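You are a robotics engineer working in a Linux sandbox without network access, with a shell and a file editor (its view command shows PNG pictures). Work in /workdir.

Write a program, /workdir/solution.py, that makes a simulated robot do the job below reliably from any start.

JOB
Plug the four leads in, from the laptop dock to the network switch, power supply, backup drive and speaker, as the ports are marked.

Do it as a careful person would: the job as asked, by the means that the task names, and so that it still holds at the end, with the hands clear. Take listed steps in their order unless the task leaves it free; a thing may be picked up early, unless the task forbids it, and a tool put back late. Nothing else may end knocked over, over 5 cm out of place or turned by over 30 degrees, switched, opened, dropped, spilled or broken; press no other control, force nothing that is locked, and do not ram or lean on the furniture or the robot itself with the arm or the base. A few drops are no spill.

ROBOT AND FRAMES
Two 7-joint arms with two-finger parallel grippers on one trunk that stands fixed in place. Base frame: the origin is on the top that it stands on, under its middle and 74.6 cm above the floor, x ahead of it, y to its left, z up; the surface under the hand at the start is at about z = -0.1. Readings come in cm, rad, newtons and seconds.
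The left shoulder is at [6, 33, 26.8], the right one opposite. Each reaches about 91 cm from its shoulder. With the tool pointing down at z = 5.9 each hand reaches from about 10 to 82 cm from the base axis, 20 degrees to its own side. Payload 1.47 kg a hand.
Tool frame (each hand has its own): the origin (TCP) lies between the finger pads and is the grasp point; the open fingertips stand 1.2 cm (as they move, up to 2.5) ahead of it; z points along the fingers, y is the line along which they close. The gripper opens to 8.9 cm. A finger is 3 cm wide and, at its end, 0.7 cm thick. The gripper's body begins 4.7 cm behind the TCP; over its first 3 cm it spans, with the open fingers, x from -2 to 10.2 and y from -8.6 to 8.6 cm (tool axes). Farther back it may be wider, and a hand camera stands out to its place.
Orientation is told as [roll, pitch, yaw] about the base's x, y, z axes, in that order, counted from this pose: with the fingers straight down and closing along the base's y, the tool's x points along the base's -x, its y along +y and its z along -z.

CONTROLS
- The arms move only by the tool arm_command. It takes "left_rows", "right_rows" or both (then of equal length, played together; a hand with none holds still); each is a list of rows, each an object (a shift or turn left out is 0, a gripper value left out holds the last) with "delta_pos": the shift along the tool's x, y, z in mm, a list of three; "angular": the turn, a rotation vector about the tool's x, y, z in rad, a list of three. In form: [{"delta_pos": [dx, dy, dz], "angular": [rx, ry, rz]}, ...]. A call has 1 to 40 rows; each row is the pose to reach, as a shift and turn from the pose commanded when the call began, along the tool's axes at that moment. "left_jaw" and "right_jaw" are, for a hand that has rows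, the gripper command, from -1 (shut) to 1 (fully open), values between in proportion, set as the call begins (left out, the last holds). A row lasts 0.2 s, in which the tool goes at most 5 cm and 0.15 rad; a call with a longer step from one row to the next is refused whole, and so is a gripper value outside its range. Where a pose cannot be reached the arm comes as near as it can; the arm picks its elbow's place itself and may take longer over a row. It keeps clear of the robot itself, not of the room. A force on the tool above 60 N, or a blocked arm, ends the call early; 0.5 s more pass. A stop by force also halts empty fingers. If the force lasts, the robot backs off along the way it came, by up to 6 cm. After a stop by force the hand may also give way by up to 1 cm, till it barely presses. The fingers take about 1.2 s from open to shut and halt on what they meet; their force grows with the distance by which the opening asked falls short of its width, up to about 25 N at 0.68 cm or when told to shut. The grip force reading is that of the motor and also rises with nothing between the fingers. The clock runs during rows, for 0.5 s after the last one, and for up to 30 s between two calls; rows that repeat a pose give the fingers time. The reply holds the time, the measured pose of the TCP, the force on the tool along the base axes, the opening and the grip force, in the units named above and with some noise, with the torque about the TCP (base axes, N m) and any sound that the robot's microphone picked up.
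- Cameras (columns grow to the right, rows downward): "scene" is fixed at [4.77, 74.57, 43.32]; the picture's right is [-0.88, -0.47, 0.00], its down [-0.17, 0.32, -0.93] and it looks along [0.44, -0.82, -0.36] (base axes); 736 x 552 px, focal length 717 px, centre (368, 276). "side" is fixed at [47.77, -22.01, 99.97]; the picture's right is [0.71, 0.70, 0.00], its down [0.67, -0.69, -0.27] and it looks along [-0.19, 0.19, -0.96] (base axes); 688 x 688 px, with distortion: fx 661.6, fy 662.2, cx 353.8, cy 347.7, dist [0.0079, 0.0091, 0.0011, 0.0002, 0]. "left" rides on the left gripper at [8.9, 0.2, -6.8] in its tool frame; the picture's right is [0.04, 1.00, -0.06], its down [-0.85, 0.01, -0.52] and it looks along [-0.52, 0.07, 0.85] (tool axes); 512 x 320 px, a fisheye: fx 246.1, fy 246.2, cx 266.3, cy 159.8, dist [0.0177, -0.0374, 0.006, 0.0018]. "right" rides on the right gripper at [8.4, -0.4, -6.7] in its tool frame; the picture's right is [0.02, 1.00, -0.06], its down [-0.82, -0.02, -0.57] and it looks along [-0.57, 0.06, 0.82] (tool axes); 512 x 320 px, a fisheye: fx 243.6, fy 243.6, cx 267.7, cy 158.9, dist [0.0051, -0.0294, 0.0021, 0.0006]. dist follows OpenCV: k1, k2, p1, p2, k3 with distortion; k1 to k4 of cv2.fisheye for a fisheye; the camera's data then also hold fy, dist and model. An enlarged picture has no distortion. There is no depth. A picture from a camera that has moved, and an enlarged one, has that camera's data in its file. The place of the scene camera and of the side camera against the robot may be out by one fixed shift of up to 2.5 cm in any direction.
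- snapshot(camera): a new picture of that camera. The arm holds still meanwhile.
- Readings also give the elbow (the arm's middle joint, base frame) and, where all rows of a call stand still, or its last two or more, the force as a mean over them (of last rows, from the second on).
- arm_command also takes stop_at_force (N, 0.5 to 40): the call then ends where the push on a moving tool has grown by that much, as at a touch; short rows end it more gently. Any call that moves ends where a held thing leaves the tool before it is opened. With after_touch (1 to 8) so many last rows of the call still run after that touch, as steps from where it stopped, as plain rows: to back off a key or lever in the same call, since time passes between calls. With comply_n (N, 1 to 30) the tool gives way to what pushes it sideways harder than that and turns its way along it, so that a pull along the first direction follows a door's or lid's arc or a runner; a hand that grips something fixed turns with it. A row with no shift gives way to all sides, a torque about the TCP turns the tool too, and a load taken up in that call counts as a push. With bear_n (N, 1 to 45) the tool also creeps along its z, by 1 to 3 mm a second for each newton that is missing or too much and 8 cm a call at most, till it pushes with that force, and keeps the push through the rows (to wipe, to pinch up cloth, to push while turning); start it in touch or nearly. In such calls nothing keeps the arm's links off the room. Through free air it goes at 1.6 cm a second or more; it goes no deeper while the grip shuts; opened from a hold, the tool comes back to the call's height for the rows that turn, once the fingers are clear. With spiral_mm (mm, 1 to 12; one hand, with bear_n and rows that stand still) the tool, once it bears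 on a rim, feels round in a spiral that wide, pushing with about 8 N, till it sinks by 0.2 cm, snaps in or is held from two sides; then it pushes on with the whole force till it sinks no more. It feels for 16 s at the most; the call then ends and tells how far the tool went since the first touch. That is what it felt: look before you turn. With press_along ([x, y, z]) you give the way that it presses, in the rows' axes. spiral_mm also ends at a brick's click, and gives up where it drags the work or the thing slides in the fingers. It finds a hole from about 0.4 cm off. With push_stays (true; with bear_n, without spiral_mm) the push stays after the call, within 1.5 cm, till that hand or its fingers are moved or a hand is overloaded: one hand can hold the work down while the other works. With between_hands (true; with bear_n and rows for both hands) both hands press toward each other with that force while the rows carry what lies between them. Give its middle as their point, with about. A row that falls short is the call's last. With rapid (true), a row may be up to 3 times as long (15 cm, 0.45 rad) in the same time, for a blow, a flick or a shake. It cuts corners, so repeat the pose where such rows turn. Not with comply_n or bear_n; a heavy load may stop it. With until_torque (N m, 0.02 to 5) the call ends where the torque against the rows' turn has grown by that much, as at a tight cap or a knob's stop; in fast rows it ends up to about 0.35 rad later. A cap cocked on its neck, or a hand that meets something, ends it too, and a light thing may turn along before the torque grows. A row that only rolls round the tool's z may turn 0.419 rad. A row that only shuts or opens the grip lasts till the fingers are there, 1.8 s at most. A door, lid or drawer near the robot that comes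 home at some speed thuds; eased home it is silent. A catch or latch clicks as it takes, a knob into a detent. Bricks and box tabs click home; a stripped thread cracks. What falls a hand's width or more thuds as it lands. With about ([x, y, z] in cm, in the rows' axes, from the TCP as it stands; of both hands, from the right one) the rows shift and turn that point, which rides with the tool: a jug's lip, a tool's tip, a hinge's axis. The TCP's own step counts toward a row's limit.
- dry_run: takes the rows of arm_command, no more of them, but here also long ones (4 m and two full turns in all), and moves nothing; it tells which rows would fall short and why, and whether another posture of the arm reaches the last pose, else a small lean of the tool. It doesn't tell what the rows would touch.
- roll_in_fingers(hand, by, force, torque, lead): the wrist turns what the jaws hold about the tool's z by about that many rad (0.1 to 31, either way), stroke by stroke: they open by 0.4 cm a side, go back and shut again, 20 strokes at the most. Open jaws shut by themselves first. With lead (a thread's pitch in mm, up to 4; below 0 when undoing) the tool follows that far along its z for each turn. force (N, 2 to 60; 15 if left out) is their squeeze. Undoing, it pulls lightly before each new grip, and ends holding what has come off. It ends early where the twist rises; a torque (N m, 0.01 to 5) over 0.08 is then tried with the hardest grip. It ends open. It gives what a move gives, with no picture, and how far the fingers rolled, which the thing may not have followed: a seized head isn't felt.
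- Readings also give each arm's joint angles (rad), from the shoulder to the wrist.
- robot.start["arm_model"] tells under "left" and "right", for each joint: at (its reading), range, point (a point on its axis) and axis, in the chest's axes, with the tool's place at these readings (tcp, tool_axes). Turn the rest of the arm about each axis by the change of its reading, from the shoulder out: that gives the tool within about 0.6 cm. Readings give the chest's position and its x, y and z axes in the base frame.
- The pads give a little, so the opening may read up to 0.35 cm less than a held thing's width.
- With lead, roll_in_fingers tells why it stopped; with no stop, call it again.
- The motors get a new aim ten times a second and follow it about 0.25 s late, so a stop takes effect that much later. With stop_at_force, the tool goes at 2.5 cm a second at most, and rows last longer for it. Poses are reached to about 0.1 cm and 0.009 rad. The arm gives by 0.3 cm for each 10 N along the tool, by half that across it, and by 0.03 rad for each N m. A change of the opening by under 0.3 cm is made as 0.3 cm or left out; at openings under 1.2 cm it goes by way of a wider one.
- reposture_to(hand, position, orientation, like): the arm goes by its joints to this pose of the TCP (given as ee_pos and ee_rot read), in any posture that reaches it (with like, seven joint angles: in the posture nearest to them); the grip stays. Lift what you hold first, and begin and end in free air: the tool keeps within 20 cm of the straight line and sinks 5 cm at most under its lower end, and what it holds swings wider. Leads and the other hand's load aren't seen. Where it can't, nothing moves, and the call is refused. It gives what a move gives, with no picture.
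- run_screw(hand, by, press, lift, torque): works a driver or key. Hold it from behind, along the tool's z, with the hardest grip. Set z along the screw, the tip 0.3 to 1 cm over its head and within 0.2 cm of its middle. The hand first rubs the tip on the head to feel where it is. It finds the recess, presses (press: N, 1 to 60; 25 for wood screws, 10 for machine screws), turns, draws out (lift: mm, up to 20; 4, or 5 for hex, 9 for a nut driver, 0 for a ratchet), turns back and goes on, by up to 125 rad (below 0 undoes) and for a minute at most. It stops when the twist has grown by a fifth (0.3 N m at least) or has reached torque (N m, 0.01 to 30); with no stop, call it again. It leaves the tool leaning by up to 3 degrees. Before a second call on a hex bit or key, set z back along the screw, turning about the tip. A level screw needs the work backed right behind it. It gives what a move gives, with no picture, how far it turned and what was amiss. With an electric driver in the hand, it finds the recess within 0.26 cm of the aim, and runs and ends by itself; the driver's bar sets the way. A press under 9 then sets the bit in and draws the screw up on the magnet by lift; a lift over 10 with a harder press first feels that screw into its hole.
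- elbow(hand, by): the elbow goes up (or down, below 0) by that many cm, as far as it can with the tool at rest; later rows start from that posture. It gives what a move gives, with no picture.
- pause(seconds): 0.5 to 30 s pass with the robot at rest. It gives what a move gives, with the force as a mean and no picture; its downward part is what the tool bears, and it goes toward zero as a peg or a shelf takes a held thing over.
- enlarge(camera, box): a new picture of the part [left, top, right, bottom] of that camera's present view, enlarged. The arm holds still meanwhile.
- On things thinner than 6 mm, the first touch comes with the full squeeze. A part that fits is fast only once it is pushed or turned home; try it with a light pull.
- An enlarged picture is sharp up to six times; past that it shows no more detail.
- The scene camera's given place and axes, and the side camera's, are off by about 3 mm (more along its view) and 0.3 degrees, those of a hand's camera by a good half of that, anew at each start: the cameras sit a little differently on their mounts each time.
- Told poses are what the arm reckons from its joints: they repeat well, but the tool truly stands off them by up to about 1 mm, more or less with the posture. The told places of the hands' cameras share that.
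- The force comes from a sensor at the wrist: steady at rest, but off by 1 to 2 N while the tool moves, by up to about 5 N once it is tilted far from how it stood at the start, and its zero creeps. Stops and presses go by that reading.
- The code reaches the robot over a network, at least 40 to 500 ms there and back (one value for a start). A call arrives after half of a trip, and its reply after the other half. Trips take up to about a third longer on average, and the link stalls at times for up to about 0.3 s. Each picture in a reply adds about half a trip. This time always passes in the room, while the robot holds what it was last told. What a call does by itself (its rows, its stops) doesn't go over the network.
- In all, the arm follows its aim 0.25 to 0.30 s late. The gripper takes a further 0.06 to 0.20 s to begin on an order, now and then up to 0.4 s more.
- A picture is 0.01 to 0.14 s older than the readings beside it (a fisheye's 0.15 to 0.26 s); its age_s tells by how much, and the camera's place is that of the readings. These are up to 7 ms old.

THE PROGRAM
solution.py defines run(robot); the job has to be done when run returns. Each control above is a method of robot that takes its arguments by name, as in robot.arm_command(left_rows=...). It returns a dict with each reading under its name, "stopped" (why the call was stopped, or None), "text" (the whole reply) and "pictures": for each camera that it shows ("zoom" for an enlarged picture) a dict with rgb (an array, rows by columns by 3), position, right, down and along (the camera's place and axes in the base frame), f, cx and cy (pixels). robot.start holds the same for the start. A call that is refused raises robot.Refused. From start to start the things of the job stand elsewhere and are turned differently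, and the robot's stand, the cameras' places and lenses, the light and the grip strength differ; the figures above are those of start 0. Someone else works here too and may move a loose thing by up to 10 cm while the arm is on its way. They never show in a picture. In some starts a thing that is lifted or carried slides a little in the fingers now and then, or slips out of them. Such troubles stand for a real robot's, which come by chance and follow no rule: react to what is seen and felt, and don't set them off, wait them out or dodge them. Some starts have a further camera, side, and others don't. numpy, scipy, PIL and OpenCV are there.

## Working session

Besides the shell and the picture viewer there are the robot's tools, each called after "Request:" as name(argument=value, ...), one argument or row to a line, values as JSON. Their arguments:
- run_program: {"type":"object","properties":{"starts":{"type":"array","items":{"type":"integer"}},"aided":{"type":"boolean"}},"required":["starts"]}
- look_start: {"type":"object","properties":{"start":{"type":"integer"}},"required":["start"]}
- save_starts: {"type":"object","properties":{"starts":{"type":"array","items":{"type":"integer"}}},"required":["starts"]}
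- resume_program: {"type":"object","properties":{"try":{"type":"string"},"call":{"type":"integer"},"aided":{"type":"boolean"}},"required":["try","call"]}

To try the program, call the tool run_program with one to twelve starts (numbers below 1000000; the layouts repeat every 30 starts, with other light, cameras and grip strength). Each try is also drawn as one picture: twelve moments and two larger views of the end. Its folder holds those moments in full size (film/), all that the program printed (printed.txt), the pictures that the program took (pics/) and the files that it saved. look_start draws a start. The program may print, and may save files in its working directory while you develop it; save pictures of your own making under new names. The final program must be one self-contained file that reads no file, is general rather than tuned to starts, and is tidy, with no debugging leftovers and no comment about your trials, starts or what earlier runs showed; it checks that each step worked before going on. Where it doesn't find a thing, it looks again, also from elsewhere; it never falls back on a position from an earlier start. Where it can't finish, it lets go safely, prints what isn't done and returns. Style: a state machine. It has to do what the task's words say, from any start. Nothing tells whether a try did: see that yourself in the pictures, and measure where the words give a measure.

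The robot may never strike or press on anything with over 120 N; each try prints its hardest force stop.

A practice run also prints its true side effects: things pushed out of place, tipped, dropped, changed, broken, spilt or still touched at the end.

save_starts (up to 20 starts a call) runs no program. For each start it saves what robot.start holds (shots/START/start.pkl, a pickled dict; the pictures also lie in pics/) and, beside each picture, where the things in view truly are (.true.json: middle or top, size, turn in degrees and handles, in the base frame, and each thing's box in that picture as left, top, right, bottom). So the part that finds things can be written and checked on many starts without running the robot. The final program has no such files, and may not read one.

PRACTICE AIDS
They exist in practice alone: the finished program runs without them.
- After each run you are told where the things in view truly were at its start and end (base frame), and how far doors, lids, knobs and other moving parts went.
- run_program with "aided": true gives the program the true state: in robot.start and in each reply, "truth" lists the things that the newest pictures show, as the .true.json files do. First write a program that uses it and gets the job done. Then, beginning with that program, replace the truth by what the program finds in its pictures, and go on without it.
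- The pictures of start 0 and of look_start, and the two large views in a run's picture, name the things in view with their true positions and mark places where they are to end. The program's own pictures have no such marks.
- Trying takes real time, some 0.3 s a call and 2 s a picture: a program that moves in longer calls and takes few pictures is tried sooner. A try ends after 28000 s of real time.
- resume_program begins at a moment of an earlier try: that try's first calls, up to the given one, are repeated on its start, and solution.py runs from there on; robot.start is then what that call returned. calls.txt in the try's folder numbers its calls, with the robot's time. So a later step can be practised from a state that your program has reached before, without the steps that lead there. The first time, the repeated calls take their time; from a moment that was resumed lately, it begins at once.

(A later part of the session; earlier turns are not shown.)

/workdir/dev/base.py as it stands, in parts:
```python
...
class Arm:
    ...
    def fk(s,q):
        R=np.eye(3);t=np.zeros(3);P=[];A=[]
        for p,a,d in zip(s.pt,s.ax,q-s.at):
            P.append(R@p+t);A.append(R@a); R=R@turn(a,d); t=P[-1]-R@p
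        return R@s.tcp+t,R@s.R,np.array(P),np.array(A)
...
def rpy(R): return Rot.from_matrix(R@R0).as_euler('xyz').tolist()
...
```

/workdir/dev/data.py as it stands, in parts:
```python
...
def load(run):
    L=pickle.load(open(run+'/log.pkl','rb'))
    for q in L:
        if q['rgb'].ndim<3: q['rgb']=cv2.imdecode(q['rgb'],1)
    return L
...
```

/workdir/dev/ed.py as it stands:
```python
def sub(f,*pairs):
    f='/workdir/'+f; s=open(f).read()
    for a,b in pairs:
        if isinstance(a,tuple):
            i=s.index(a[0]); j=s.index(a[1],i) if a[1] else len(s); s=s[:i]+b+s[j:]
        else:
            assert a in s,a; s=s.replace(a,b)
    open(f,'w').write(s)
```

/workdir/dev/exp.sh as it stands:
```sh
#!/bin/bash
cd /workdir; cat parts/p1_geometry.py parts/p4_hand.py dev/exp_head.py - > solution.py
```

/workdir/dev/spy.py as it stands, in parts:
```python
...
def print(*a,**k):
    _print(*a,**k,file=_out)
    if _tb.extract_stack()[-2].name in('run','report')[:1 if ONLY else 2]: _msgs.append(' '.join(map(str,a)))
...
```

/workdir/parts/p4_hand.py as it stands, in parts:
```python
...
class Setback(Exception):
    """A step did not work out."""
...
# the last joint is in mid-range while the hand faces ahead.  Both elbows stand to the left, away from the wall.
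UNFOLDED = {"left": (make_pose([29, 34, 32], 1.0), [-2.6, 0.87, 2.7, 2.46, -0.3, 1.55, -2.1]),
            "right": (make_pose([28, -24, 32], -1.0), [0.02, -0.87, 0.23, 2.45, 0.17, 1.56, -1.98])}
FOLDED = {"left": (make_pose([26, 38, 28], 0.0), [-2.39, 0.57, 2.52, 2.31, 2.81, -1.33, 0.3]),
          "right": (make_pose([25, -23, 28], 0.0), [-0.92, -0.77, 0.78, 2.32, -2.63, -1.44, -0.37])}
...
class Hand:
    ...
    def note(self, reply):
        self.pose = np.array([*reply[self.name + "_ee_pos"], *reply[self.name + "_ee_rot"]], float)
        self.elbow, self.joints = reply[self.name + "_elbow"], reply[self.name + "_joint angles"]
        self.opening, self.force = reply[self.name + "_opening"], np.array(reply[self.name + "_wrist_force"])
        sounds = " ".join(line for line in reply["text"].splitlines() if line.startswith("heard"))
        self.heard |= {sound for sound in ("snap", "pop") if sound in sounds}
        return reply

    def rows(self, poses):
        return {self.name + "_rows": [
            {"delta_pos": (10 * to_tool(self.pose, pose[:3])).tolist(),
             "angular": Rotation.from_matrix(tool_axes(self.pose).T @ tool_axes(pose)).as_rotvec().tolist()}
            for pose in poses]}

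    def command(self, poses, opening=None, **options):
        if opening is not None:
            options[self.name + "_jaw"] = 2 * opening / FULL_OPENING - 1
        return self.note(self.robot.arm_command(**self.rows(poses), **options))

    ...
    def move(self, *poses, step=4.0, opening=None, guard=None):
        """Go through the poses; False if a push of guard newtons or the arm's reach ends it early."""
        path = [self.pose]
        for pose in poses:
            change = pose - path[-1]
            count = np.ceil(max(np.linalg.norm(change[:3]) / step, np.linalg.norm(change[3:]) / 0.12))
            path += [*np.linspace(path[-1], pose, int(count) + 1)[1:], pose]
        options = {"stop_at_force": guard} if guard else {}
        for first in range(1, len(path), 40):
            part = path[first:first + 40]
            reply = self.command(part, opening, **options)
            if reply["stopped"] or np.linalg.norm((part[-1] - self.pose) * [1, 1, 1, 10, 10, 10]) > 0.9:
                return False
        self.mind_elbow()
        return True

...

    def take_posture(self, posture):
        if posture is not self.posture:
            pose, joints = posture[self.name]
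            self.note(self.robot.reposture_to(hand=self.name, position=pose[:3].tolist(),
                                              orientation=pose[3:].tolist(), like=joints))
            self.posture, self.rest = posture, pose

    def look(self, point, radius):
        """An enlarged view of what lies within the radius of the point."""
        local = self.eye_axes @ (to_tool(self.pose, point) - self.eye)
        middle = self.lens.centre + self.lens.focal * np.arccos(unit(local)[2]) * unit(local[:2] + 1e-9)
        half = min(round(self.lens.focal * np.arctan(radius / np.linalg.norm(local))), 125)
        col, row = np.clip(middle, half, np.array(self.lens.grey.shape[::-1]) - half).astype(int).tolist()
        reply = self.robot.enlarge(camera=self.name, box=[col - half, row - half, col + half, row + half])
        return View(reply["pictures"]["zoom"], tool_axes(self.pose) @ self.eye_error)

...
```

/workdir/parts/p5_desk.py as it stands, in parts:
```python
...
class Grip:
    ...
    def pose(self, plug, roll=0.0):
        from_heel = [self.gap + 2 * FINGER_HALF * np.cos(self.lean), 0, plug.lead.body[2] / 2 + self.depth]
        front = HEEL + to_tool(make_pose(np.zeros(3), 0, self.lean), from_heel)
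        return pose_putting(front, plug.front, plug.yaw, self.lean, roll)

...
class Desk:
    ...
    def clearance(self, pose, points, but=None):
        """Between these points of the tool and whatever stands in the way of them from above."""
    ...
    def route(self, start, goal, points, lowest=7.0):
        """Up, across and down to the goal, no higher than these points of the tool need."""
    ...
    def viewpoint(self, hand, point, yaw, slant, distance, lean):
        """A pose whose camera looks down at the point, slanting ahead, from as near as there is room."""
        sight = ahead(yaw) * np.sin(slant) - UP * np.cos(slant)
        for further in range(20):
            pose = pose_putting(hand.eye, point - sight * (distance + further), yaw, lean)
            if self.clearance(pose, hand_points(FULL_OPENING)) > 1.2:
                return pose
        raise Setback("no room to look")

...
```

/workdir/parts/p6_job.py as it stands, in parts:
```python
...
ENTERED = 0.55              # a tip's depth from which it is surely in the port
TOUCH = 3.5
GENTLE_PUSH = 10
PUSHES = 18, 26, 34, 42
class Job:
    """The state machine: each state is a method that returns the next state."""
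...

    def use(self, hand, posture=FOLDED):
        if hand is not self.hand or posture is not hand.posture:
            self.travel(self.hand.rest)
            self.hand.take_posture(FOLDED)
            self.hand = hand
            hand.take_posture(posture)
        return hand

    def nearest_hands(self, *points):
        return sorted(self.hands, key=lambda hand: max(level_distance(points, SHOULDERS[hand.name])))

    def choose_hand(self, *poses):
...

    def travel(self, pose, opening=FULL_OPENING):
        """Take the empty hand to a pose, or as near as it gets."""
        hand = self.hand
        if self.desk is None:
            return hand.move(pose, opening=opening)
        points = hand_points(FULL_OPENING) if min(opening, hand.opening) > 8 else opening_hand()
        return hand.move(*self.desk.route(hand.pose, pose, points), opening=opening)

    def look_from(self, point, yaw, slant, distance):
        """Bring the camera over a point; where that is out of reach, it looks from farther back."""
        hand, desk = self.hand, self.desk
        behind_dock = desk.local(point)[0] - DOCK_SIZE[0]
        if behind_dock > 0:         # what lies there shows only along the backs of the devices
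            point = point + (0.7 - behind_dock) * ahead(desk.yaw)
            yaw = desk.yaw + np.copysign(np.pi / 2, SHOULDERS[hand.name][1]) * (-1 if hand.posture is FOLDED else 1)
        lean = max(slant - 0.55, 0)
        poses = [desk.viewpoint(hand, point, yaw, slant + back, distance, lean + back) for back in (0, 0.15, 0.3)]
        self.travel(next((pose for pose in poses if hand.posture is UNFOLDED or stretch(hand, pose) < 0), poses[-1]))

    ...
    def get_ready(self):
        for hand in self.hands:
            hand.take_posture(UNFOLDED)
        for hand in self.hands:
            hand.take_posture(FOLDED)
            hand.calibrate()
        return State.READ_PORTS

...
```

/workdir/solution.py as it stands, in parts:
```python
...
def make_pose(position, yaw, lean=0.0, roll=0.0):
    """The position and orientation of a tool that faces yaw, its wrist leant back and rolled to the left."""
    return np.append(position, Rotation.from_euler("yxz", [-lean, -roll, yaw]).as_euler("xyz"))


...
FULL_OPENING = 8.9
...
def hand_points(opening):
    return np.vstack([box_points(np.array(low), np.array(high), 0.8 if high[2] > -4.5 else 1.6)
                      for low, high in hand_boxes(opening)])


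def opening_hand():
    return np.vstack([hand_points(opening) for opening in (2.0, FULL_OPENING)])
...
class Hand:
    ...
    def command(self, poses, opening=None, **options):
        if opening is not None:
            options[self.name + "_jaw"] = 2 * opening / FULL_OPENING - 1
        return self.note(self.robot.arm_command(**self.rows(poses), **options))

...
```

Request:
run_program(
  starts=[179,175,176],
)

```text
start 179: the program ran to its end; ended at 26 s after 9 calls; force stops 0; side effects: none; picture: runs/040_start179/film.png
truly, at the start (base frame, cm): network lead middle [20.5, 19.0, -0.2]; network plug middle [31.4, -1.1, 0.1], turned -126.0 degrees; network plug middle [34.1, 33.2, 0.1], turned -85.0 degrees; power lead middle [35.0, 24.1, -0.3]; power plug middle [39.2, 15.3, 0.1], turned -114.0 degrees; power plug middle [44.3, 26.6, 0.1], turned -114.0 degrees; drive lead middle [26.3, 3.7, -0.3]; drive plug middle [35.2, 7.5, 0.0], turned -106.0 degrees; drive plug middle [31.7, -4.4, 0.0], turned -106.0 degrees; sound lead middle [22.8, -7.3, -0.2]; sound plug middle [41.7, 5.4, 0.1], turned -115.0 degrees; sound plug middle [28.7, -23.1, 0.1], turned -115.0 degrees
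truly, at the end (base frame, cm): network lead middle [20.5, 19.0, -0.2]; network plug middle [31.4, -1.1, 0.1], turned -126.0 degrees; network plug middle [34.1, 33.2, 0.1], turned -85.0 degrees; power lead middle [35.0, 24.1, -0.3]; power plug middle [39.2, 15.3, 0.1], turned -114.0 degrees; power plug middle [44.3, 26.6, 0.1], turned -114.0 degrees; drive lead middle [26.3, 3.7, -0.3]; drive plug middle [35.2, 7.5, 0.0], turned -106.0 degrees; drive plug middle [31.7, -4.4, 0.0], turned -106.0 degrees; sound lead middle [22.8, -7.3, -0.2]; sound plug middle [41.7, 5.4, 0.1], turned -115.0 degrees; sound plug middle [28.7, -23.1, 0.1], turned -115.0 degrees
r 1.0 [ 44.13 -13.93  28.22   0.  ] [ 1.16 -0.22 -0.63  2.07 -0.14  1.25 -2.56] [7.9, -36.28, 56.3] right hand out of reach, approached as far as the arm can: row 1
l 2.9 [28.95 34.   31.98  1.  ] [ 0.54 -0.95 -0.34  2.45 -0.27  1.61 -1.82] [-11.09, 45.18, 47.91]
r 5.6 [ 35.73 -21.1   34.91  -0.39] [ 0.36 -0.59 -0.08  2.24  0.13  1.43 -2.47] [-4.89, -37.49, 54.11] the right forearm leant on something, up to 61 N stopped (right hand): the arm was blocked (forearm on something outside); the commanded pose is now the measured one
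l 10.8 [26.   38.   27.99  0.  ] [ 0.96 -0.67 -0.7   2.33  2.72 -1.38  0.46] [0.09, 47.28, 52.2]
r 15.1 [ 25.   -23.03  28.01   0.01] [-0.87 -0.73  0.77  2.32 -2.65 -1.42 -0.34] [-1.99, -17.71, 51.09]
l 17.8 [36.3  12.01 19.47  0.  ] [ 0.93  0.1  -0.27  2.01  3.05 -0.92  0.72] [11.79, 27.41, 55.52]
l 19.4 [34.95  2.02 24.48  0.24] [ 0.7   0.36  0.16  1.54  3.08 -1.25  1.11] [17.01, 22.59, 52.49]
l 21.4 [49.95  0.07 19.91 -0.2 ] [ 0.55  1.1   0.5   0.47  2.7  -1.61  0.57] [28.71, 16.08, 36.0]
l 25.4 [25.93 38.1  28.13 -0.  ] [-2.03  0.77  2.4   2.34  2.64 -1.44  0.6 ] [1.3, 50.4, 50.52]

start 175: the program ran to its end; ended at 25 s after 9 calls; force stops 0; side effects: none; picture: runs/040_start175/film.png
truly, at the start (base frame, cm): network lead middle [19.9, 5.3, 0.1]; network plug middle [36.8, -9.7, 0.5], turned -52.0 degrees; network plug middle [19.4, 23.6, 0.5], turned -59.0 degrees; power lead middle [31.5, 10.5, 0.1]; power plug middle [37.6, 8.3, 0.4], turned -26.0 degrees; power plug middle [35.3, 21.2, 0.4], turned -69.0 degrees; drive lead middle [42.6, -24.2, 0.1]; drive plug middle [45.5, -19.3, 0.3], turned -83.0 degrees; drive plug middle [53.3, -25.3, 0.3], turned -62.0 degrees; sound lead middle [35.4, -21.2, 0.1]; sound plug middle [44.7, -6.7, 0.4], turned -87.0 degrees; sound plug middle [50.8, -36.9, 0.4], turned -88.0 degrees
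truly, at the end (base frame, cm): network lead middle [19.9, 5.3, 0.1]; network plug middle [36.8, -9.7, 0.5], turned -52.0 degrees; network plug middle [19.4, 23.6, 0.5], turned -59.0 degrees; power lead middle [31.5, 10.5, 0.1]; power plug middle [37.6, 8.3, 0.4], turned -26.0 degrees; power plug middle [35.3, 21.2, 0.4], turned -69.0 degrees; drive lead middle [42.6, -24.2, 0.1]; drive plug middle [45.5, -19.3, 0.3], turned -83.0 degrees; drive plug middle [53.3, -25.3, 0.3], turned -62.0 degrees; sound lead middle [35.4, -21.2, 0.1]; sound plug middle [44.7, -6.7, 0.4], turned -87.0 degrees; sound plug middle [50.8, -36.9, 0.4], turned -88.0 degrees
r 1.2 [ 38.85 -25.15  34.05   0.  ] [ 0.81 -0.54 -0.43  2.16 -0.22  1.48 -2.69] [0.1, -42.4, 54.39] right hand out of reach, approached as far as the arm can: row 1
l 2.9 [29.   34.09 32.01  1.  ] [ 0.54 -0.95 -0.34  2.45 -0.27  1.61 -1.82] [-11.1, 45.19, 47.8]
r 5.1 [ 27.99 -23.98  31.94  -1.  ] [-0.46 -1.02  0.48  2.43  0.41  1.67 -2.29] [-13.09, -20.9, 46.18]
l 10.1 [25.97 38.   27.98 -0.  ] [ 0.96 -0.68 -0.7   2.33  2.72 -1.38  0.46] [-0.01, 47.4, 52.19]
r 14.9 [ 24.96 -23.03  27.97  -0.  ] [-0.89 -0.74  0.77  2.32 -2.64 -1.43 -0.34] [-2.0, -17.4, 50.88]
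l 17.4 [36.35 11.94 19.51  0.01] [ 0.88  0.1  -0.21  2.    3.05 -0.93  0.72] [12.02, 27.51, 55.41]
l 18.9 [34.96  2.07 24.53  0.24] [ 0.7   0.35  0.17  1.54  3.08 -1.25  1.11] [16.89, 22.68, 52.5]
l 20.8 [49.91  0.08 19.92 -0.21] [ 0.56  1.12  0.5   0.44  2.69 -1.63  0.56] [28.68, 15.8, 35.51]
l 24.7 [26.05 38.1  28.06 -0.  ] [-2.02  0.77  2.4   2.34  2.64 -1.44  0.61] [1.51, 50.5, 50.51]

start 176: the program ran to its end; ended at 29 s after 9 calls; force stops 0; side effects: none; picture: runs/040_start176/film.png
truly, at the start (base frame, cm): network lead middle [22.5, 35.8, -0.3]; network plug middle [37.7, 19.2, 0.1], turned -118.0 degrees; network plug middle [29.7, 51.3, 0.1], turned -121.0 degrees; power lead middle [28.7, 32.8, -0.3]; power plug middle [37.7, 29.3, 0.1], turned -82.0 degrees; power plug middle [34.9, 38.0, 0.1], turned -93.0 degrees; drive lead middle [34.5, -0.1, -0.3]; drive plug middle [36.8, 4.2, 0.0], turned -122.0 degrees; drive plug middle [45.0, -6.0, 0.0], turned -90.0 degrees; sound lead middle [27.8, -5.8, -0.3]; sound plug middle [40.2, 10.5, 0.1], turned -103.0 degrees; sound plug middle [37.7, -20.5, 0.1], turned -54.0 degrees
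truly, at the end (base frame, cm): network lead middle [22.5, 35.8, -0.3]; network plug middle [37.7, 19.2, 0.1], turned -118.0 degrees; network plug middle [29.7, 51.3, 0.1], turned -121.0 degrees; power lead middle [28.7, 32.8, -0.3]; power plug middle [37.7, 29.3, 0.1], turned -82.0 degrees; power plug middle [34.9, 38.0, 0.1], turned -93.0 degrees; drive lead middle [34.5, -0.1, -0.3]; drive plug middle [36.8, 4.2, 0.0], turned -122.0 degrees; drive plug middle [45.0, -6.0, 0.0], turned -90.0 degrees; sound lead middle [27.8, -5.8, -0.3]; sound plug middle [40.2, 10.5, 0.1], turned -103.0 degrees; sound plug middle [37.7, -20.5, 0.1], turned -54.0 degrees
r 1.0 [46.15  3.03 34.83 -0.  ] [ 0.6   0.23  0.15  1.42 -0.03  1.5  -2.39] [15.11, -25.69, 54.19] right hand out of reach, approached as far as the arm can: row 1
l 6.8 [29.02 34.02 32.05  1.  ] [ 0.54 -0.95 -0.34  2.45 -0.27  1.61 -1.82] [-11.0, 45.21, 47.89]
r 9.1 [ 27.94 -23.99  32.    -1.  ] [-0.46 -1.02  0.48  2.43  0.41  1.67 -2.29] [-13.1, -20.72, 46.12]
l 14.2 [26.   38.02 27.98 -0.  ] [ 0.96 -0.67 -0.7   2.33  2.72 -1.38  0.46] [0.09, 47.31, 52.2]
r 19.1 [ 24.98 -22.97  27.97   0.  ] [-0.88 -0.74  0.78  2.31 -2.65 -1.42 -0.33] [-1.99, -17.59, 50.98]
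l 21.7 [36.34 11.96 19.54  0.  ] [ 0.89  0.1  -0.22  2.    3.05 -0.93  0.72] [11.89, 27.51, 55.5]
l 23.2 [34.92  2.01 24.55  0.23] [ 0.7   0.35  0.17  1.54  3.08 -1.25  1.11] [16.88, 22.69, 52.49]
l 25.2 [50.    0.19 19.97 -0.19] [ 0.56  1.11  0.49  0.45  2.7  -1.63  0.57] [28.71, 15.88, 35.6]
l 29.1 [25.93 38.05 28.05  0.  ] [-2.02  0.77  2.4   2.34  2.64 -1.44  0.61] [1.39, 50.5, 50.49]
```

```bash
cd /workdir && cat /tmp/r1.txt /tmp/r2.txt; python - <<'E'
import sys; sys.path.insert(0,'dev')
from ed import sub
sub('parts/p4_hand.py',
("[-2.6, 0.87, 2.7, 2.46, -0.3, 1.55, -2.1]","[0.54, -0.95, -0.34, 2.45, -0.28, 1.61, -1.82]"),
("[0.02, -0.87, 0.23, 2.45, 0.17, 1.56, -1.98]","[-0.5, -1.03, 0.5, 2.42, 0.42, 1.68, -2.32]"),
("[-2.39, 0.57, 2.52, 2.31, 2.81, -1.33, 0.3]","[1.2, -0.83, -0.76, 2.35, 2.6, -1.48, 0.69]"),
("""        self.elbow, self.joints = reply[self.name + "_elbow"], reply[self.name + "_joint angles"]
""","""        self.elbow, self.joints = reply[self.name + "_elbow"], reply[self.name + "_joint angles"]
        self.stopped = reply.get("stopped")
"""),
("""            reply = self.command(part, opening, **options)
            if reply["stopped"] or np.linalg.norm((part[-1] - self.pose) * [1, 1, 1, 10, 10, 10]) > 0.9:
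                return False
""","""            self.command(part, opening, **options)
            if self.stopped or not self.is_at(part[-1]):
                return False
"""),
("""    def rows(self, poses):""","""    def is_at(self, pose):
        return np.linalg.norm((pose - self.pose) * [1, 1, 1, 10, 10, 10]) < 0.9

    def rows(self, poses):"""),
(("    def take_posture","    def look("),'''    def take_posture(self, posture):
        """Go to rest in this posture, by the joints if the arm is not there already."""
        self.rest, joints = posture[self.name]
        if posture is not self.posture or not self.is_at(self.rest):
            self.posture = None
            self.note(self.robot.reposture_to(hand=self.name, position=self.rest[:3].tolist(),
                                              orientation=self.rest[3:].tolist(), like=joints))
            if self.stopped:
                raise Setback(f"the {self.name} arm did not get into its posture")
            self.posture = posture

'''),
)
sub('parts/p6_job.py',
(("    def use(self","    def nearest_hands"),'''    def use(self, hand, posture=FOLDED):
        """Put a hand to work in this posture, once the one that was at work is at rest."""
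        if hand is not self.hand or posture is not hand.posture:
            if not self.travel(self.hand.rest) and self.hand.pose[2] < FREE_AIR:
                raise Setback(f"the {self.hand.name} hand did not get out of the way")
            self.hand.take_posture(FOLDED)
            self.hand = hand
            hand.take_posture(posture)
        return hand

'''),
(("    def travel(self","    def look_from"),'''    def travel(self, pose, opening=FULL_OPENING):
        """Take the empty hand to a pose, or as near as it gets.  An arm that lags behind sets out anew."""
        hand = self.hand
        for _ in range(3):
            start = hand.pose
            points = hand_points(FULL_OPENING) if min(opening, hand.opening) > 8 else opening_hand()
            way = self.desk.route(start, pose, points) if self.desk else [pose]
            if hand.move(*way, opening=opening):
                return True
            if hand.stopped or hand.is_at(start):
                break
        return False

'''),
("""        for hand in self.hands:
            hand.take_posture(UNFOLDED)
        for hand""","""        \"\"\"Fold both wrists over.  The right arm first swings inward, for its elbow may stand close to a wall.\"\"\"
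        left, right = self.hands
        left.take_posture(UNFOLDED)
        right.move(make_pose([38, 2, 32], 0.0))
        right.take_posture(UNFOLDED)
        for hand"""),
("TOUCH = 3.5\n","FREE_AIR = 18.0             # a hand's height from which its arm may swing\nTOUCH = 3.5\n"),
)
sub('parts/p5_desk.py',("if self.clearance(pose, hand_points(FULL_OPENING)) > 1.2:","if self.clearance(pose, opening_hand()) > 1.2:"))
E
cat parts/p*.py - > solution.py <<'E'
np.set_printoptions(precision=2,suppress=True,linewidth=200)
def run(robot):
    job=Job(robot); log=[]
    for h in job.hands:
        def note(o,h=h,n=h.note):
            n(o); ex=[l[:160] for l in o['text'].split('\n') if not l.startswith(('left_','right_','chest','clock','truth','stops so','left joints','right joints'))]
            if ex: print(h.name,ex)
            log.append(h.name[0]+'%.0f,%.0f'%tuple(h.elbow[:2])); return o
        h.note=note
    job.get_ready(); print(*log,np.array([h.joints[4] for h in job.hands]))
E
```

```text
038_173 103 [0.] [0.04 0.01] [0.14 0.01] 37+n0.79 58+n0.78 62+n0.67
038_174 89 [-0.] [0.01 0.01] [0.04 0.06] 41+p0.70 52+p0.69 54+p0.68 54-p0.67
038_175 120 [-0.] [0.04 0.03] [0.09 0.1 ] 46+n0.78 69+n0.85
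038_176 76 [0.06] [0.1  0.02] [0.12 0.03] 16+s0.81 26+n0.71 29+s0.79 34+s0.75 43+s0.79 46+n0.68 49+s0.80 54+s0.76 63+s0.80 69+s0.78
038_177 44 [-0.01] [0.01 0.01] [0.07 0.03]
034_136 85 [-0.01] [0.02 0.01] [0.08 0.07] 16+s0.79 22+s0.85 48+s0.70 50+s0.70
034_138 51 [-0.01] [0.01 0.01] [0.07 0.03]
034_139 41 [-0.] [0.01 0.01] [0.08 0.08]
034_140 66 [-0.] [0.01 0.01] [0.02 0.05]
033_132 71 [-0.] [0.   0.01] [0.02 0.06]
028_112 105 [0.1] [0.1  0.01] [0.1  0.01] 29+p0.67 29-p0.68 39+p0.67 51+p0.72 51-p0.71
```

Request:
run_program(
  starts=[179,132,176,70,105,88],
)

```text
start 179: the program ran to its end; ended at 21 s after 11 calls; force stops 0; side effects: none; picture: runs/041_start179/film.png
truly, at the start (base frame, cm): network lead middle [20.5, 19.0, -0.2]; network plug middle [31.4, -1.1, 0.1], turned -126.0 degrees; network plug middle [34.1, 33.2, 0.1], turned -85.0 degrees; power lead middle [35.0, 24.1, -0.3]; power plug middle [39.2, 15.3, 0.1], turned -114.0 degrees; power plug middle [44.3, 26.6, 0.1], turned -114.0 degrees; drive lead middle [26.3, 3.7, -0.3]; drive plug middle [35.2, 7.5, 0.0], turned -106.0 degrees; drive plug middle [31.7, -4.4, 0.0], turned -106.0 degrees; sound lead middle [22.8, -7.3, -0.2]; sound plug middle [41.7, 5.4, 0.1], turned -115.0 degrees; sound plug middle [28.7, -23.1, 0.1], turned -115.0 degrees
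truly, at the end (base frame, cm): network lead middle [20.5, 19.0, -0.2]; network plug middle [31.4, -1.1, 0.1], turned -126.0 degrees; network plug middle [34.1, 33.2, 0.1], turned -85.0 degrees; power lead middle [35.0, 24.1, -0.3]; power plug middle [39.2, 15.3, 0.1], turned -114.0 degrees; power plug middle [44.3, 26.6, 0.1], turned -114.0 degrees; drive lead middle [26.3, 3.7, -0.3]; drive plug middle [35.2, 7.5, 0.0], turned -106.0 degrees; drive plug middle [31.7, -4.4, 0.0], turned -106.0 degrees; sound lead middle [22.8, -7.3, -0.2]; sound plug middle [41.7, 5.4, 0.1], turned -115.0 degrees; sound plug middle [28.7, -23.1, 0.1], turned -115.0 degrees
l-11,45 r9,-30 r-13,-21 l2,51 l2,51 r-2,-18 r-2,-18 [ 2.63 -2.64]

start 132: the program crashed; ended at 18 s after 8 calls; force stops 0; side effects: none; picture: runs/041_start132/film.png
truly, at the start (base frame, cm): network lead middle [20.8, 40.9, 0.0]; network plug middle [24.4, 23.5, 0.5], turned -65.0 degrees; network plug middle [37.8, 55.6, 0.5], turned -98.0 degrees; power lead middle [25.0, 34.3, 0.1]; power plug middle [31.0, 27.7, 0.4], turned -87.0 degrees; power plug middle [33.3, 38.5, 0.4], turned -117.0 degrees; drive lead middle [34.3, 5.9, 0.0]; drive plug middle [43.3, 8.8, 0.3], turned -106.0 degrees; drive plug middle [40.2, -0.9, 0.3], turned -108.0 degrees; sound lead middle [31.3, 4.0, 0.0]; sound plug middle [42.5, 27.5, 0.4], turned -50.0 degrees; sound plug middle [38.5, -12.4, 0.4], turned -48.0 degrees
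truly, at the end (base frame, cm): network lead middle [20.8, 40.9, 0.0]; network plug middle [24.4, 23.5, 0.5], turned -65.0 degrees; network plug middle [37.8, 55.6, 0.5], turned -98.0 degrees; power lead middle [25.0, 34.3, 0.1]; power plug middle [31.0, 27.7, 0.4], turned -87.0 degrees; power plug middle [33.3, 38.5, 0.4], turned -117.0 degrees; drive lead middle [34.3, 5.9, 0.0]; drive plug middle [43.3, 8.8, 0.3], turned -106.0 degrees; drive plug middle [40.2, -0.9, 0.3], turned -108.0 degrees; sound lead middle [31.3, 4.0, 0.0]; sound plug middle [42.5, 27.5, 0.4], turned -50.0 degrees; sound plug middle [38.5, -12.4, 0.4], turned -48.0 degrees
right ['the right upper arm leant on something, up to 49 N', 'hardest press of base, trunk or arm so far: 47 N', 'stopped (right hand): the arm was blocked (upper arm on something outside); the commanded pose is now the measured one']
Traceback (most recent call last):
  File "solution.py", line 1454, in run
    job.get_ready(); print(*log,np.array([h.joints[4] for h in job.hands]))
    ~~~~~~~~~~~~~^^
  File "solution.py", line 1104, in get_ready
    hand.take_posture(FOLDED)
    ~~~~~~~~~~~~~~~~~^^^^^^^^
  File "solution.py", line 761, in take_posture
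    raise Setback(f"the {self.name} arm did not get into its posture")
<run_path>.Setback: the right arm did not get into its posture

start 176: the program crashed; ended at 20 s after 8 calls; force stops 0; side effects: none; picture: runs/041_start176/film.png
truly, at the start (base frame, cm): network lead middle [22.5, 35.8, -0.3]; network plug middle [37.7, 19.2, 0.1], turned -118.0 degrees; network plug middle [29.7, 51.3, 0.1], turned -121.0 degrees; power lead middle [28.7, 32.8, -0.3]; power plug middle [37.7, 29.3, 0.1], turned -82.0 degrees; power plug middle [34.9, 38.0, 0.1], turned -93.0 degrees; drive lead middle [34.5, -0.1, -0.3]; drive plug middle [36.8, 4.2, 0.0], turned -122.0 degrees; drive plug middle [45.0, -6.0, 0.0], turned -90.0 degrees; sound lead middle [27.8, -5.8, -0.3]; sound plug middle [40.2, 10.5, 0.1], turned -103.0 degrees; sound plug middle [37.7, -20.5, 0.1], turned -54.0 degrees
truly, at the end (base frame, cm): network lead middle [22.5, 35.8, -0.3]; network plug middle [37.7, 19.2, 0.1], turned -118.0 degrees; network plug middle [29.7, 51.3, 0.1], turned -121.0 degrees; power lead middle [28.7, 32.8, -0.3]; power plug middle [37.7, 29.3, 0.1], turned -82.0 degrees; power plug middle [34.9, 38.0, 0.1], turned -93.0 degrees; drive lead middle [34.5, -0.1, -0.3]; drive plug middle [36.8, 4.2, 0.0], turned -122.0 degrees; drive plug middle [45.0, -6.0, 0.0], turned -90.0 degrees; sound lead middle [27.8, -5.8, -0.3]; sound plug middle [40.2, 10.5, 0.1], turned -103.0 degrees; sound plug middle [37.7, -20.5, 0.1], turned -54.0 degrees
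right ['the right upper arm leant on something, up to 54 N', 'hardest press of base, trunk or arm so far: 53 N', 'stopped (right hand): the arm was blocked (upper arm on something outside); the commanded pose is now the measured one']
Traceback (most recent call last):
  File "solution.py", line 1454, in run
    job.get_ready(); print(*log,np.array([h.joints[4] for h in job.hands]))
    ~~~~~~~~~~~~~^^
  File "solution.py", line 1104, in get_ready
    hand.take_posture(FOLDED)
    ~~~~~~~~~~~~~~~~~^^^^^^^^
  File "solution.py", line 761, in take_posture
    raise Setback(f"the {self.name} arm did not get into its posture")
<run_path>.Setback: the right arm did not get into its posture

start 70: the program ran to its end; ended at 21 s after 11 calls; force stops 0; side effects: none; picture: runs/041_start70/film.png
truly, at the start (base frame, cm): network lead middle [29.9, 23.6, -0.6]; network plug middle [29.6, 9.6, -0.2], turned -84.0 degrees; network plug middle [49.0, 27.3, -0.2], turned -167.0 degrees; power lead middle [34.8, 20.1, -0.6]; power plug middle [38.3, 10.5, -0.3], turned -124.0 degrees; power plug middle [42.4, 20.1, -0.3], turned -146.0 degrees; drive lead middle [22.3, -18.0, -0.6]; drive plug middle [28.9, -7.1, -0.4], turned -46.0 degrees; drive plug middle [28.0, -25.4, -0.4], turned -82.0 degrees; sound lead middle [17.9, -15.9, -0.6]; sound plug middle [28.1, 2.6, -0.3], turned -91.0 degrees; sound plug middle [31.0, -35.2, -0.3], turned -136.0 degrees
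truly, at the end (base frame, cm): network lead middle [29.9, 23.6, -0.6]; network plug middle [29.6, 9.6, -0.2], turned -84.0 degrees; network plug middle [49.0, 27.3, -0.2], turned -167.0 degrees; power lead middle [34.8, 20.1, -0.6]; power plug middle [38.3, 10.5, -0.3], turned -124.0 degrees; power plug middle [42.4, 20.1, -0.3], turned -146.0 degrees; drive lead middle [22.3, -18.0, -0.6]; drive plug middle [28.9, -7.1, -0.4], turned -46.0 degrees; drive plug middle [28.0, -25.4, -0.4], turned -82.0 degrees; sound lead middle [17.9, -15.9, -0.6]; sound plug middle [28.1, 2.6, -0.3], turned -91.0 degrees; sound plug middle [31.0, -35.2, -0.3], turned -136.0 degrees
l-11,45 r9,-30 r-13,-21 l2,51 l2,51 r-2,-18 r-2,-18 [ 2.63 -2.64]

start 105: the program crashed; ended at 15 s after 8 calls; force stops 0; side effects: pressed on chair with the arm or base; picture: runs/041_start105/film.png
truly, at the start (base frame, cm): network lead middle [26.0, 24.4, -0.4]; network plug middle [27.5, 4.8, 0.0], turned -100.0 degrees; network plug middle [46.9, 35.2, 0.0], turned -92.0 degrees; power lead middle [43.9, 22.3, -0.3]; power plug middle [51.0, 14.3, 0.0], turned -126.0 degrees; power plug middle [51.3, 26.6, 0.0], turned -105.0 degrees; drive lead middle [35.9, -15.7, -0.4]; drive plug middle [41.1, -3.9, -0.1], turned -43.0 degrees; drive plug middle [42.4, -23.0, -0.1], turned -72.0 degrees; sound lead middle [23.5, -14.0, -0.4]; sound plug middle [34.4, 4.1, 0.0], turned -72.0 degrees; sound plug middle [37.2, -30.8, 0.0], turned -112.0 degrees
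truly, at the end (base frame, cm): network lead middle [26.0, 24.4, -0.4]; network plug middle [27.5, 4.8, 0.0], turned -100.0 degrees; network plug middle [46.9, 35.2, 0.0], turned -92.0 degrees; power lead middle [43.9, 22.3, -0.3]; power plug middle [51.0, 14.3, 0.0], turned -126.0 degrees; power plug middle [51.3, 26.6, 0.0], turned -105.0 degrees; drive lead middle [35.9, -15.7, -0.4]; drive plug middle [41.1, -3.9, -0.1], turned -43.0 degrees; drive plug middle [42.4, -23.0, -0.1], turned -72.0 degrees; sound lead middle [23.5, -14.0, -0.4]; sound plug middle [34.4, 4.1, 0.0], turned -72.0 degrees; sound plug middle [37.2, -30.8, 0.0], turned -112.0 degrees
right ['the right upper arm leant on something, up to 52 N', 'hardest press of base, trunk or arm so far: 50 N', 'stopped (right hand): the arm was blocked (upper arm on something outside); the commanded pose is now the measured one']
Traceback (most recent call last):
  File "solution.py", line 1454, in run
    job.get_ready(); print(*log,np.array([h.joints[4] for h in job.hands]))
    ~~~~~~~~~~~~~^^
  File "solution.py", line 1104, in get_ready
    hand.take_posture(FOLDED)
    ~~~~~~~~~~~~~~~~~^^^^^^^^
  File "solution.py", line 761, in take_posture
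    raise Setback(f"the {self.name} arm did not get into its posture")
<run_path>.Setback: the right arm did not get into its posture

start 88: the program ran to its end; ended at 20 s after 11 calls; force stops 0; side effects: none; picture: runs/041_start88/film.png
truly, at the start (base frame, cm): network lead middle [26.1, 18.6, 0.3]; network plug middle [25.9, -2.2, 0.7], turned -137.0 degrees; network plug middle [45.9, 26.1, 0.5], turned -86.0 degrees; power lead middle [35.7, 17.7, 0.1]; power plug middle [37.0, 7.5, 0.5], turned -127.0 degrees; power plug middle [45.9, 19.3, 0.5], turned -123.0 degrees; drive lead middle [25.0, -12.8, 0.1]; drive plug middle [33.1, -7.3, 0.4], turned -101.0 degrees; drive plug middle [31.5, -17.2, 0.4], turned -71.0 degrees; sound lead middle [19.5, -13.4, 0.2]; sound plug middle [28.1, 4.5, 0.5], turned -89.0 degrees; sound plug middle [35.7, -25.1, 0.5], turned -84.0 degrees
truly, at the end (base frame, cm): network lead middle [26.1, 18.6, 0.3]; network plug middle [25.9, -2.2, 0.7], turned -137.0 degrees; network plug middle [45.9, 26.1, 0.5], turned -86.0 degrees; power lead middle [35.7, 17.7, 0.1]; power plug middle [37.0, 7.5, 0.5], turned -127.0 degrees; power plug middle [45.9, 19.3, 0.5], turned -123.0 degrees; drive lead middle [25.0, -12.8, 0.1]; drive plug middle [33.1, -7.3, 0.4], turned -101.0 degrees; drive plug middle [31.5, -17.2, 0.4], turned -71.0 degrees; sound lead middle [19.5, -13.4, 0.2]; sound plug middle [28.1, 4.5, 0.5], turned -89.0 degrees; sound plug middle [35.7, -25.1, 0.5], turned -84.0 degrees
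l-11,45 r9,-30 r-13,-21 l2,51 l2,51 r-2,-17 r-2,-17 [ 2.63 -2.64]
```

```bash
cd /workdir && for r in 041_start179 041_start70 041_start88 041_start105 040_start176; do head -9 runs/$r/calls.txt | tr '\n' ';' | sed 's/reposture_to/R/g; s/arm_command/A/g; s/enlarge/E/g'; echo; done; for r in runs/03[1-8]_start*; do awk 'NR==6{a=$2} NR==7{printf "%.1f ", $2-a}' $r/calls.txt; done; echo;  for r in runs/03[1-8]_start*; do awk 'NR==2{a=$2} NR==3{printf "%.1f ", $2-a}' $r/calls.txt; done
cat parts/p*.py - > solution.py <<'E'
np.set_printoptions(precision=2,suppress=True,linewidth=200)
def run(robot):
    job=Job(robot); log=[]
    for h in job.hands[1:]:
        def note(o,h=h,n=h.note):
            n(o); print(h.pose,np.array(h.joints),h.elbow,o['stopped']); return o
        h.note=note
    try: job.get_ready()
    except Setback as e: print(e)
E
```

```text
1 1.8 s R;2 3.8 s A;3 6.7 s R;4 11.8 s R;5 13.2 s A;6 13.4 s E;7 13.8 s E;8 19.2 s R;9 20.6 s A;
1 2.5 s R;2 4.2 s A;3 6.8 s R;4 11.8 s R;5 13.2 s A;6 13.4 s E;7 13.7 s E;8 19.1 s R;9 20.5 s A;
1 1.6 s R;2 3.7 s A;3 6.6 s R;4 11.2 s R;5 12.5 s A;6 12.7 s E;7 12.9 s E;8 18.4 s R;9 19.7 s A;
1 1.6 s R;2 3.5 s A;3 6.0 s R;4 10.4 s R;5 11.6 s A;6 11.7 s E;7 11.8 s E;8 15.4 s R;
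1 1.0 s elbow;2 6.8 s R;3 9.1 s R;4 14.2 s R;5 19.1 s R;6 21.7 s A;7 23.2 s A;8 25.2 s A;9 29.1 s A;
5.4 5.4 5.2 5.2 5.2 5.2 5.2 5.2 5.4 5.4 5.5 5.2 5.2 5.3 5.3 5.3 5.5 5.2 5.2 5.2 5.2 5.3 5.4 5.5 5.3 5.2 5.3 5.2 5.3 5.3 5.3 5.2 5.5 5.3 5.3 5.4 5.2 3.1 5.3 
5.4 5.4 5.3 5.3 5.3 5.3 5.3 5.4 5.4 5.5 5.4 5.4 5.3 5.4 5.4 5.5 5.6 5.3 5.3 5.3 5.4 5.4 5.5 5.4 5.4 5.3 5.4 5.3 5.4 5.3 5.4 5.3 5.4 5.6 5.4 5.4 5.4 5.5 5.3 
```

Request:
run_program(
  starts=[105,176],
)

```text
start 105: the program ran to its end; ended at 15 s after 8 calls; force stops 0; side effects: none; picture: runs/042_start105/film.png
truly, at the start (base frame, cm): network lead middle [26.0, 24.4, -0.4]; network plug middle [27.5, 4.8, 0.0], turned -100.0 degrees; network plug middle [46.9, 35.2, 0.0], turned -92.0 degrees; power lead middle [43.9, 22.3, -0.3]; power plug middle [51.0, 14.3, 0.0], turned -126.0 degrees; power plug middle [51.3, 26.6, 0.0], turned -105.0 degrees; drive lead middle [35.9, -15.7, -0.4]; drive plug middle [41.1, -3.9, -0.1], turned -43.0 degrees; drive plug middle [42.4, -23.0, -0.1], turned -72.0 degrees; sound lead middle [23.5, -14.0, -0.4]; sound plug middle [34.4, 4.1, 0.0], turned -72.0 degrees; sound plug middle [37.2, -30.8, 0.0], turned -112.0 degrees
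truly, at the end (base frame, cm): network lead middle [26.0, 24.4, -0.4]; network plug middle [27.5, 4.8, 0.0], turned -100.0 degrees; network plug middle [46.9, 35.2, 0.0], turned -92.0 degrees; power lead middle [43.9, 22.3, -0.3]; power plug middle [51.0, 14.3, 0.0], turned -126.0 degrees; power plug middle [51.3, 26.6, 0.0], turned -105.0 degrees; drive lead middle [35.9, -15.7, -0.4]; drive plug middle [41.1, -3.9, -0.1], turned -43.0 degrees; drive plug middle [42.4, -23.0, -0.1], turned -72.0 degrees; sound lead middle [23.5, -14.0, -0.4]; sound plug middle [34.4, 4.1, 0.0], turned -72.0 degrees; sound plug middle [37.2, -30.8, 0.0], turned -112.0 degrees
[38.02  2.05 31.97 -0.   -0.    0.  ] [ 1.07 -0.02 -0.24  1.8  -0.01  1.36 -2.31] [9.31, -29.51, 56.21] None
[ 28.   -24.03  31.95  -0.     0.    -1.  ] [-0.46 -1.01  0.48  2.42  0.4   1.67 -2.29] [-12.89, -20.99, 46.4] None
[39.41 -8.97 29.3  -1.66 -0.87  1.63] [-0.39 -1.64  1.23  2.8  -1.44 -0.14 -1.13] [-19.3, -17.3, 26.48] stopped (right hand): the arm was blocked (upper arm on something outside); the commanded pose is now the measured one
the right arm did not get into its posture

start 176: the program ran to its end; ended at 20 s after 8 calls; force stops 0; side effects: none; picture: runs/042_start176/film.png
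truly, at the start (base frame, cm): network lead middle [22.5, 35.8, -0.3]; network plug middle [37.7, 19.2, 0.1], turned -118.0 degrees; network plug middle [29.7, 51.3, 0.1], turned -121.0 degrees; power lead middle [28.7, 32.8, -0.3]; power plug middle [37.7, 29.3, 0.1], turned -82.0 degrees; power plug middle [34.9, 38.0, 0.1], turned -93.0 degrees; drive lead middle [34.5, -0.1, -0.3]; drive plug middle [36.8, 4.2, 0.0], turned -122.0 degrees; drive plug middle [45.0, -6.0, 0.0], turned -90.0 degrees; sound lead middle [27.8, -5.8, -0.3]; sound plug middle [40.2, 10.5, 0.1], turned -103.0 degrees; sound plug middle [37.7, -20.5, 0.1], turned -54.0 degrees
truly, at the end (base frame, cm): network lead middle [22.5, 35.8, -0.3]; network plug middle [37.7, 19.2, 0.1], turned -118.0 degrees; network plug middle [29.7, 51.3, 0.1], turned -121.0 degrees; power lead middle [28.7, 32.8, -0.3]; power plug middle [37.7, 29.3, 0.1], turned -82.0 degrees; power plug middle [34.9, 38.0, 0.1], turned -93.0 degrees; drive lead middle [34.5, -0.1, -0.3]; drive plug middle [36.8, 4.2, 0.0], turned -122.0 degrees; drive plug middle [45.0, -6.0, 0.0], turned -90.0 degrees; sound lead middle [27.8, -5.8, -0.3]; sound plug middle [40.2, 10.5, 0.1], turned -103.0 degrees; sound plug middle [37.7, -20.5, 0.1], turned -54.0 degrees
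[37.95  1.97 32.03  0.    0.    0.  ] [ 0.63 -0.02  0.2   1.8   0.    1.36 -2.31] [9.08, -29.5, 56.22] None
[ 27.93 -24.    31.93  -0.     0.    -1.  ] [-0.46 -1.02  0.48  2.42  0.41  1.67 -2.29] [-12.99, -20.79, 46.19] None
[40.06 -9.42 29.75 -1.69 -0.9   1.64] [-0.4  -1.6   1.24  2.79 -1.46 -0.07 -1.08] [-19.11, -17.01, 27.61] stopped (right hand): the arm was blocked (upper arm on something outside); the commanded pose is now the measured one
the right arm did not get into its posture
```

```bash
cd /workdir && cat > /tmp/b.py <<'E'
import sys,re,glob; sys.path.insert(0,'/workdir/dev')
from base import *
from scipy.optimize import minimize
np.set_printoptions(precision=2,suppress=True,linewidth=200)
d=pickle.load(open(f'/workdir/shots/29/start.pkl','rb'))
def ik(A,p,R,q0):
    def f(q):
        t,Q,P,_=A.fk(q); return np.r_[(t-p),cv2.Rodrigues(Q@R.T)[0].ravel()*20,(q[0]-q0[0])*5]
    return least_squares(f,q0).x
def seg(A,a,b):
    F=[A.fk(q) for q in np.linspace(a,b,9)]; T=np.array([f[0] for f in F]); E=np.array([f[2][3] for f in F])
    u=T[-1]-T[0]; s=np.clip((T-T[0])@u/(u@u),0,1); dev=np.linalg.norm(T-T[0]-s[:,None]*u,axis=1).max()
    dev2=np.linalg.norm(T-np.linspace(T[0],T[-1],9),axis=1).max()
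    H=np.vstack([f[0]+np.array([(0,5.5,1.5),(0,-5.5,1.5),(11.6,0,-6),(11.6,0,-10),(0,8.6,-4),(0,-8.6,-4)])@f[1].T for f in F])
    return dev,dev2,min(T[0,2],T[-1,2])-T[:,2].min(),H.min(0),H.max(0),E.min(0),E.max(0)
for h,U,F,ms in(('right',[-0.46,-1.02,0.48,2.42,0.41,1.67,-2.29],[-0.88,-0.74,0.78,2.32,-2.65,-1.42,-0.34],([-.6,-.95,.6,2.5,-1.3,-.2,-1.2],[-.5,-.95,.75,2.55,-1.3,-.2,-1.2],[-.5,-.95,.7,2.6,-.9,-.2,-1.2])),
   ('left',[0.54,-0.95,-0.34,2.45,-0.28,1.61,-1.82],[1.15,-0.8,-0.75,2.35,2.63,-1.46,0.64],([.8,-.9,-.6,2.5,1.3,-.2,-.5],[.8,-.9,-.7,2.6,1.,-.2,-.5]))):
    A=Arm(d,h); U=np.array(U); F=np.array(F)
    print(h,'direct',*seg(A,U,F))
    for M in ms:
        M=np.array(M); t,R,P,_=A.fk(M); print(' M',M,t,np.array(rpy(R)))
        for a,b in((U,M),(M,F)): o=seg(A,a,b); print('    ',np.array(o[:3]),*[x.round(0) for x in o[3:]])
A=Arm(d,'right'); o=seg(A,np.array([1.07,-0.02,-0.24,1.8,-0.01,1.36,-2.31]),np.array([-0.46,-1.02,0.48,2.42,0.41,1.67,-2.29])); print(o)
for s in range(30):
    d=pickle.load(open(f'/workdir/shots/{s}/start.pkl','rb')); A=Arm(d,'left'); print(s,np.array(seg(A,A.at,U)[:3]),end=' ')
E
python /tmp/b.py
```

```text
right direct 32.8186815359087 35.45096369215308 0.0 [ 13.33 -40.64  26.25] [55.67 -6.43 57.22] [-13.11 -20.82  46.09] [ -1.98 -17.53  50.94]
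 M [-0.6  -0.95  0.6   2.5  -1.3  -0.2  -1.2 ] [ 49.28 -17.74  48.02] [ 1.04 -1.36 -1.11]
     [17.23 18.05  0.  ] [ 21. -40.  31.] [53. -9. 56.] [-13. -21.  46.] [-10. -19.  47.]
     [9.63 9.75 0.63] [ 13. -32.  25.] [51. -5. 50.] [-10. -19.  47.] [ -2. -17.  51.]
 M [-0.5  -0.95  0.75  2.55 -1.3  -0.2  -1.2 ] [46.79 -9.49 40.8 ] [ 0.36 -1.34 -0.28]
     [19.34 19.35  0.  ] [ 21. -38.  31.] [52. -1. 51.] [-13. -21.  46.] [-11. -19.  47.]
     [7.54 8.34 1.14] [ 13. -32.  25.] [49. -0. 42.] [-11. -19.  47.] [ -2. -17.  51.]
 M [-0.5  -0.95  0.7   2.6  -0.9  -0.2  -1.2 ] [ 48.04 -12.42  44.75] [ 1.27 -1.04 -1.26]
     [16.09 16.11  0.  ] [ 21. -36.  31.] [53. -5. 53.] [-13. -21.  46.] [-11. -20.  47.]
     [10.17 11.16  0.98] [ 13. -32.  25.] [50. -1. 50.] [-11. -20.  47.] [ -2. -18.  51.]
left direct 32.21520216660776 35.09225275943207 0.0 [14.17 15.9  26.54] [55.54 50.46 66.36] [-11.06  45.29  47.86] [ 1.78 51.22 49.96]
 M [ 0.8 -0.9 -0.6  2.5  1.3 -0.2 -0.5] [52.17 38.62 46.66] [ 1.42  0.33 -1.88]
     [16.83 17.22  0.  ] [22. 16. 31.] [54. 52. 64.] [-11.  45.  48.] [-6. 50. 48.]
     [8.79 9.1  0.68] [14. 29. 25.] [54. 55. 55.] [-6. 50. 48.] [ 2. 51. 50.]
 M [ 0.8 -0.9 -0.7  2.6  1.  -0.2 -0.5] [52.64 39.81 42.2 ] [ 1.32  0.56 -1.96]
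     [15.29 15.37  0.  ] [22. 17. 31.] [55. 51. 59.] [-11.  45.  48.] [-6. 50. 48.]
     [ 9.21 10.22  1.08] [14. 29. 25.] [55. 57. 50.] [-6. 50. 48.] [ 2. 51. 50.]
(np.float64(5.976777744012246), np.float64(6.837184728708679), np.float64(0.0), array([ 20.72, -28.43,  30.44]), array([39.38, 10.45, 48.46]), array([-13.11, -35.91,  46.09]), array([  9.27, -20.82,  56.53]))
0 [2.24 2.42 0.  ] 1 [3.46 3.72 0.  ] 2 [2.12 2.23 0.  ] 3 [2.62 2.84 0.  ] 4 [1.   1.06 0.  ] 5 [0.94 0.98 0.  ] 6 [1.36 1.39 0.  ] 7 [0.37 0.39 0.  ] 8 [0.77 0.81 0.  ] 9 [1.75 1.87 0.  ] 10 [1.7  1.84 0.  ] 11 [1.69 1.73 0.  ] 12 [3.51 4.21 0.  ] 13 [1.9  2.08 0.  ] 14 [1.11 1.12 0.  ] 15 [1.27 1.3  0.  ] 16 [1.24 1.34 0.  ] 17 [3.25 3.5  0.  ] 18 [0.74 0.77 0.  ] 19 [0.74 0.8  0.  ] 20 [1.42 1.47 0.  ] 21 [1.31 1.32 0.  ] 22 [1.12 1.18 0.  ] 23 [1.31 1.34 0.  ] 24 [1.27 1.31 0.  ] 25 [2.57 2.78 0.  ] 26 [3.33 3.99 0.  ] 27 [1.13 1.15 0.  ] 28 [2.32 2.5  0.  ] 29 [0.8  0.81 0.  ] 
```

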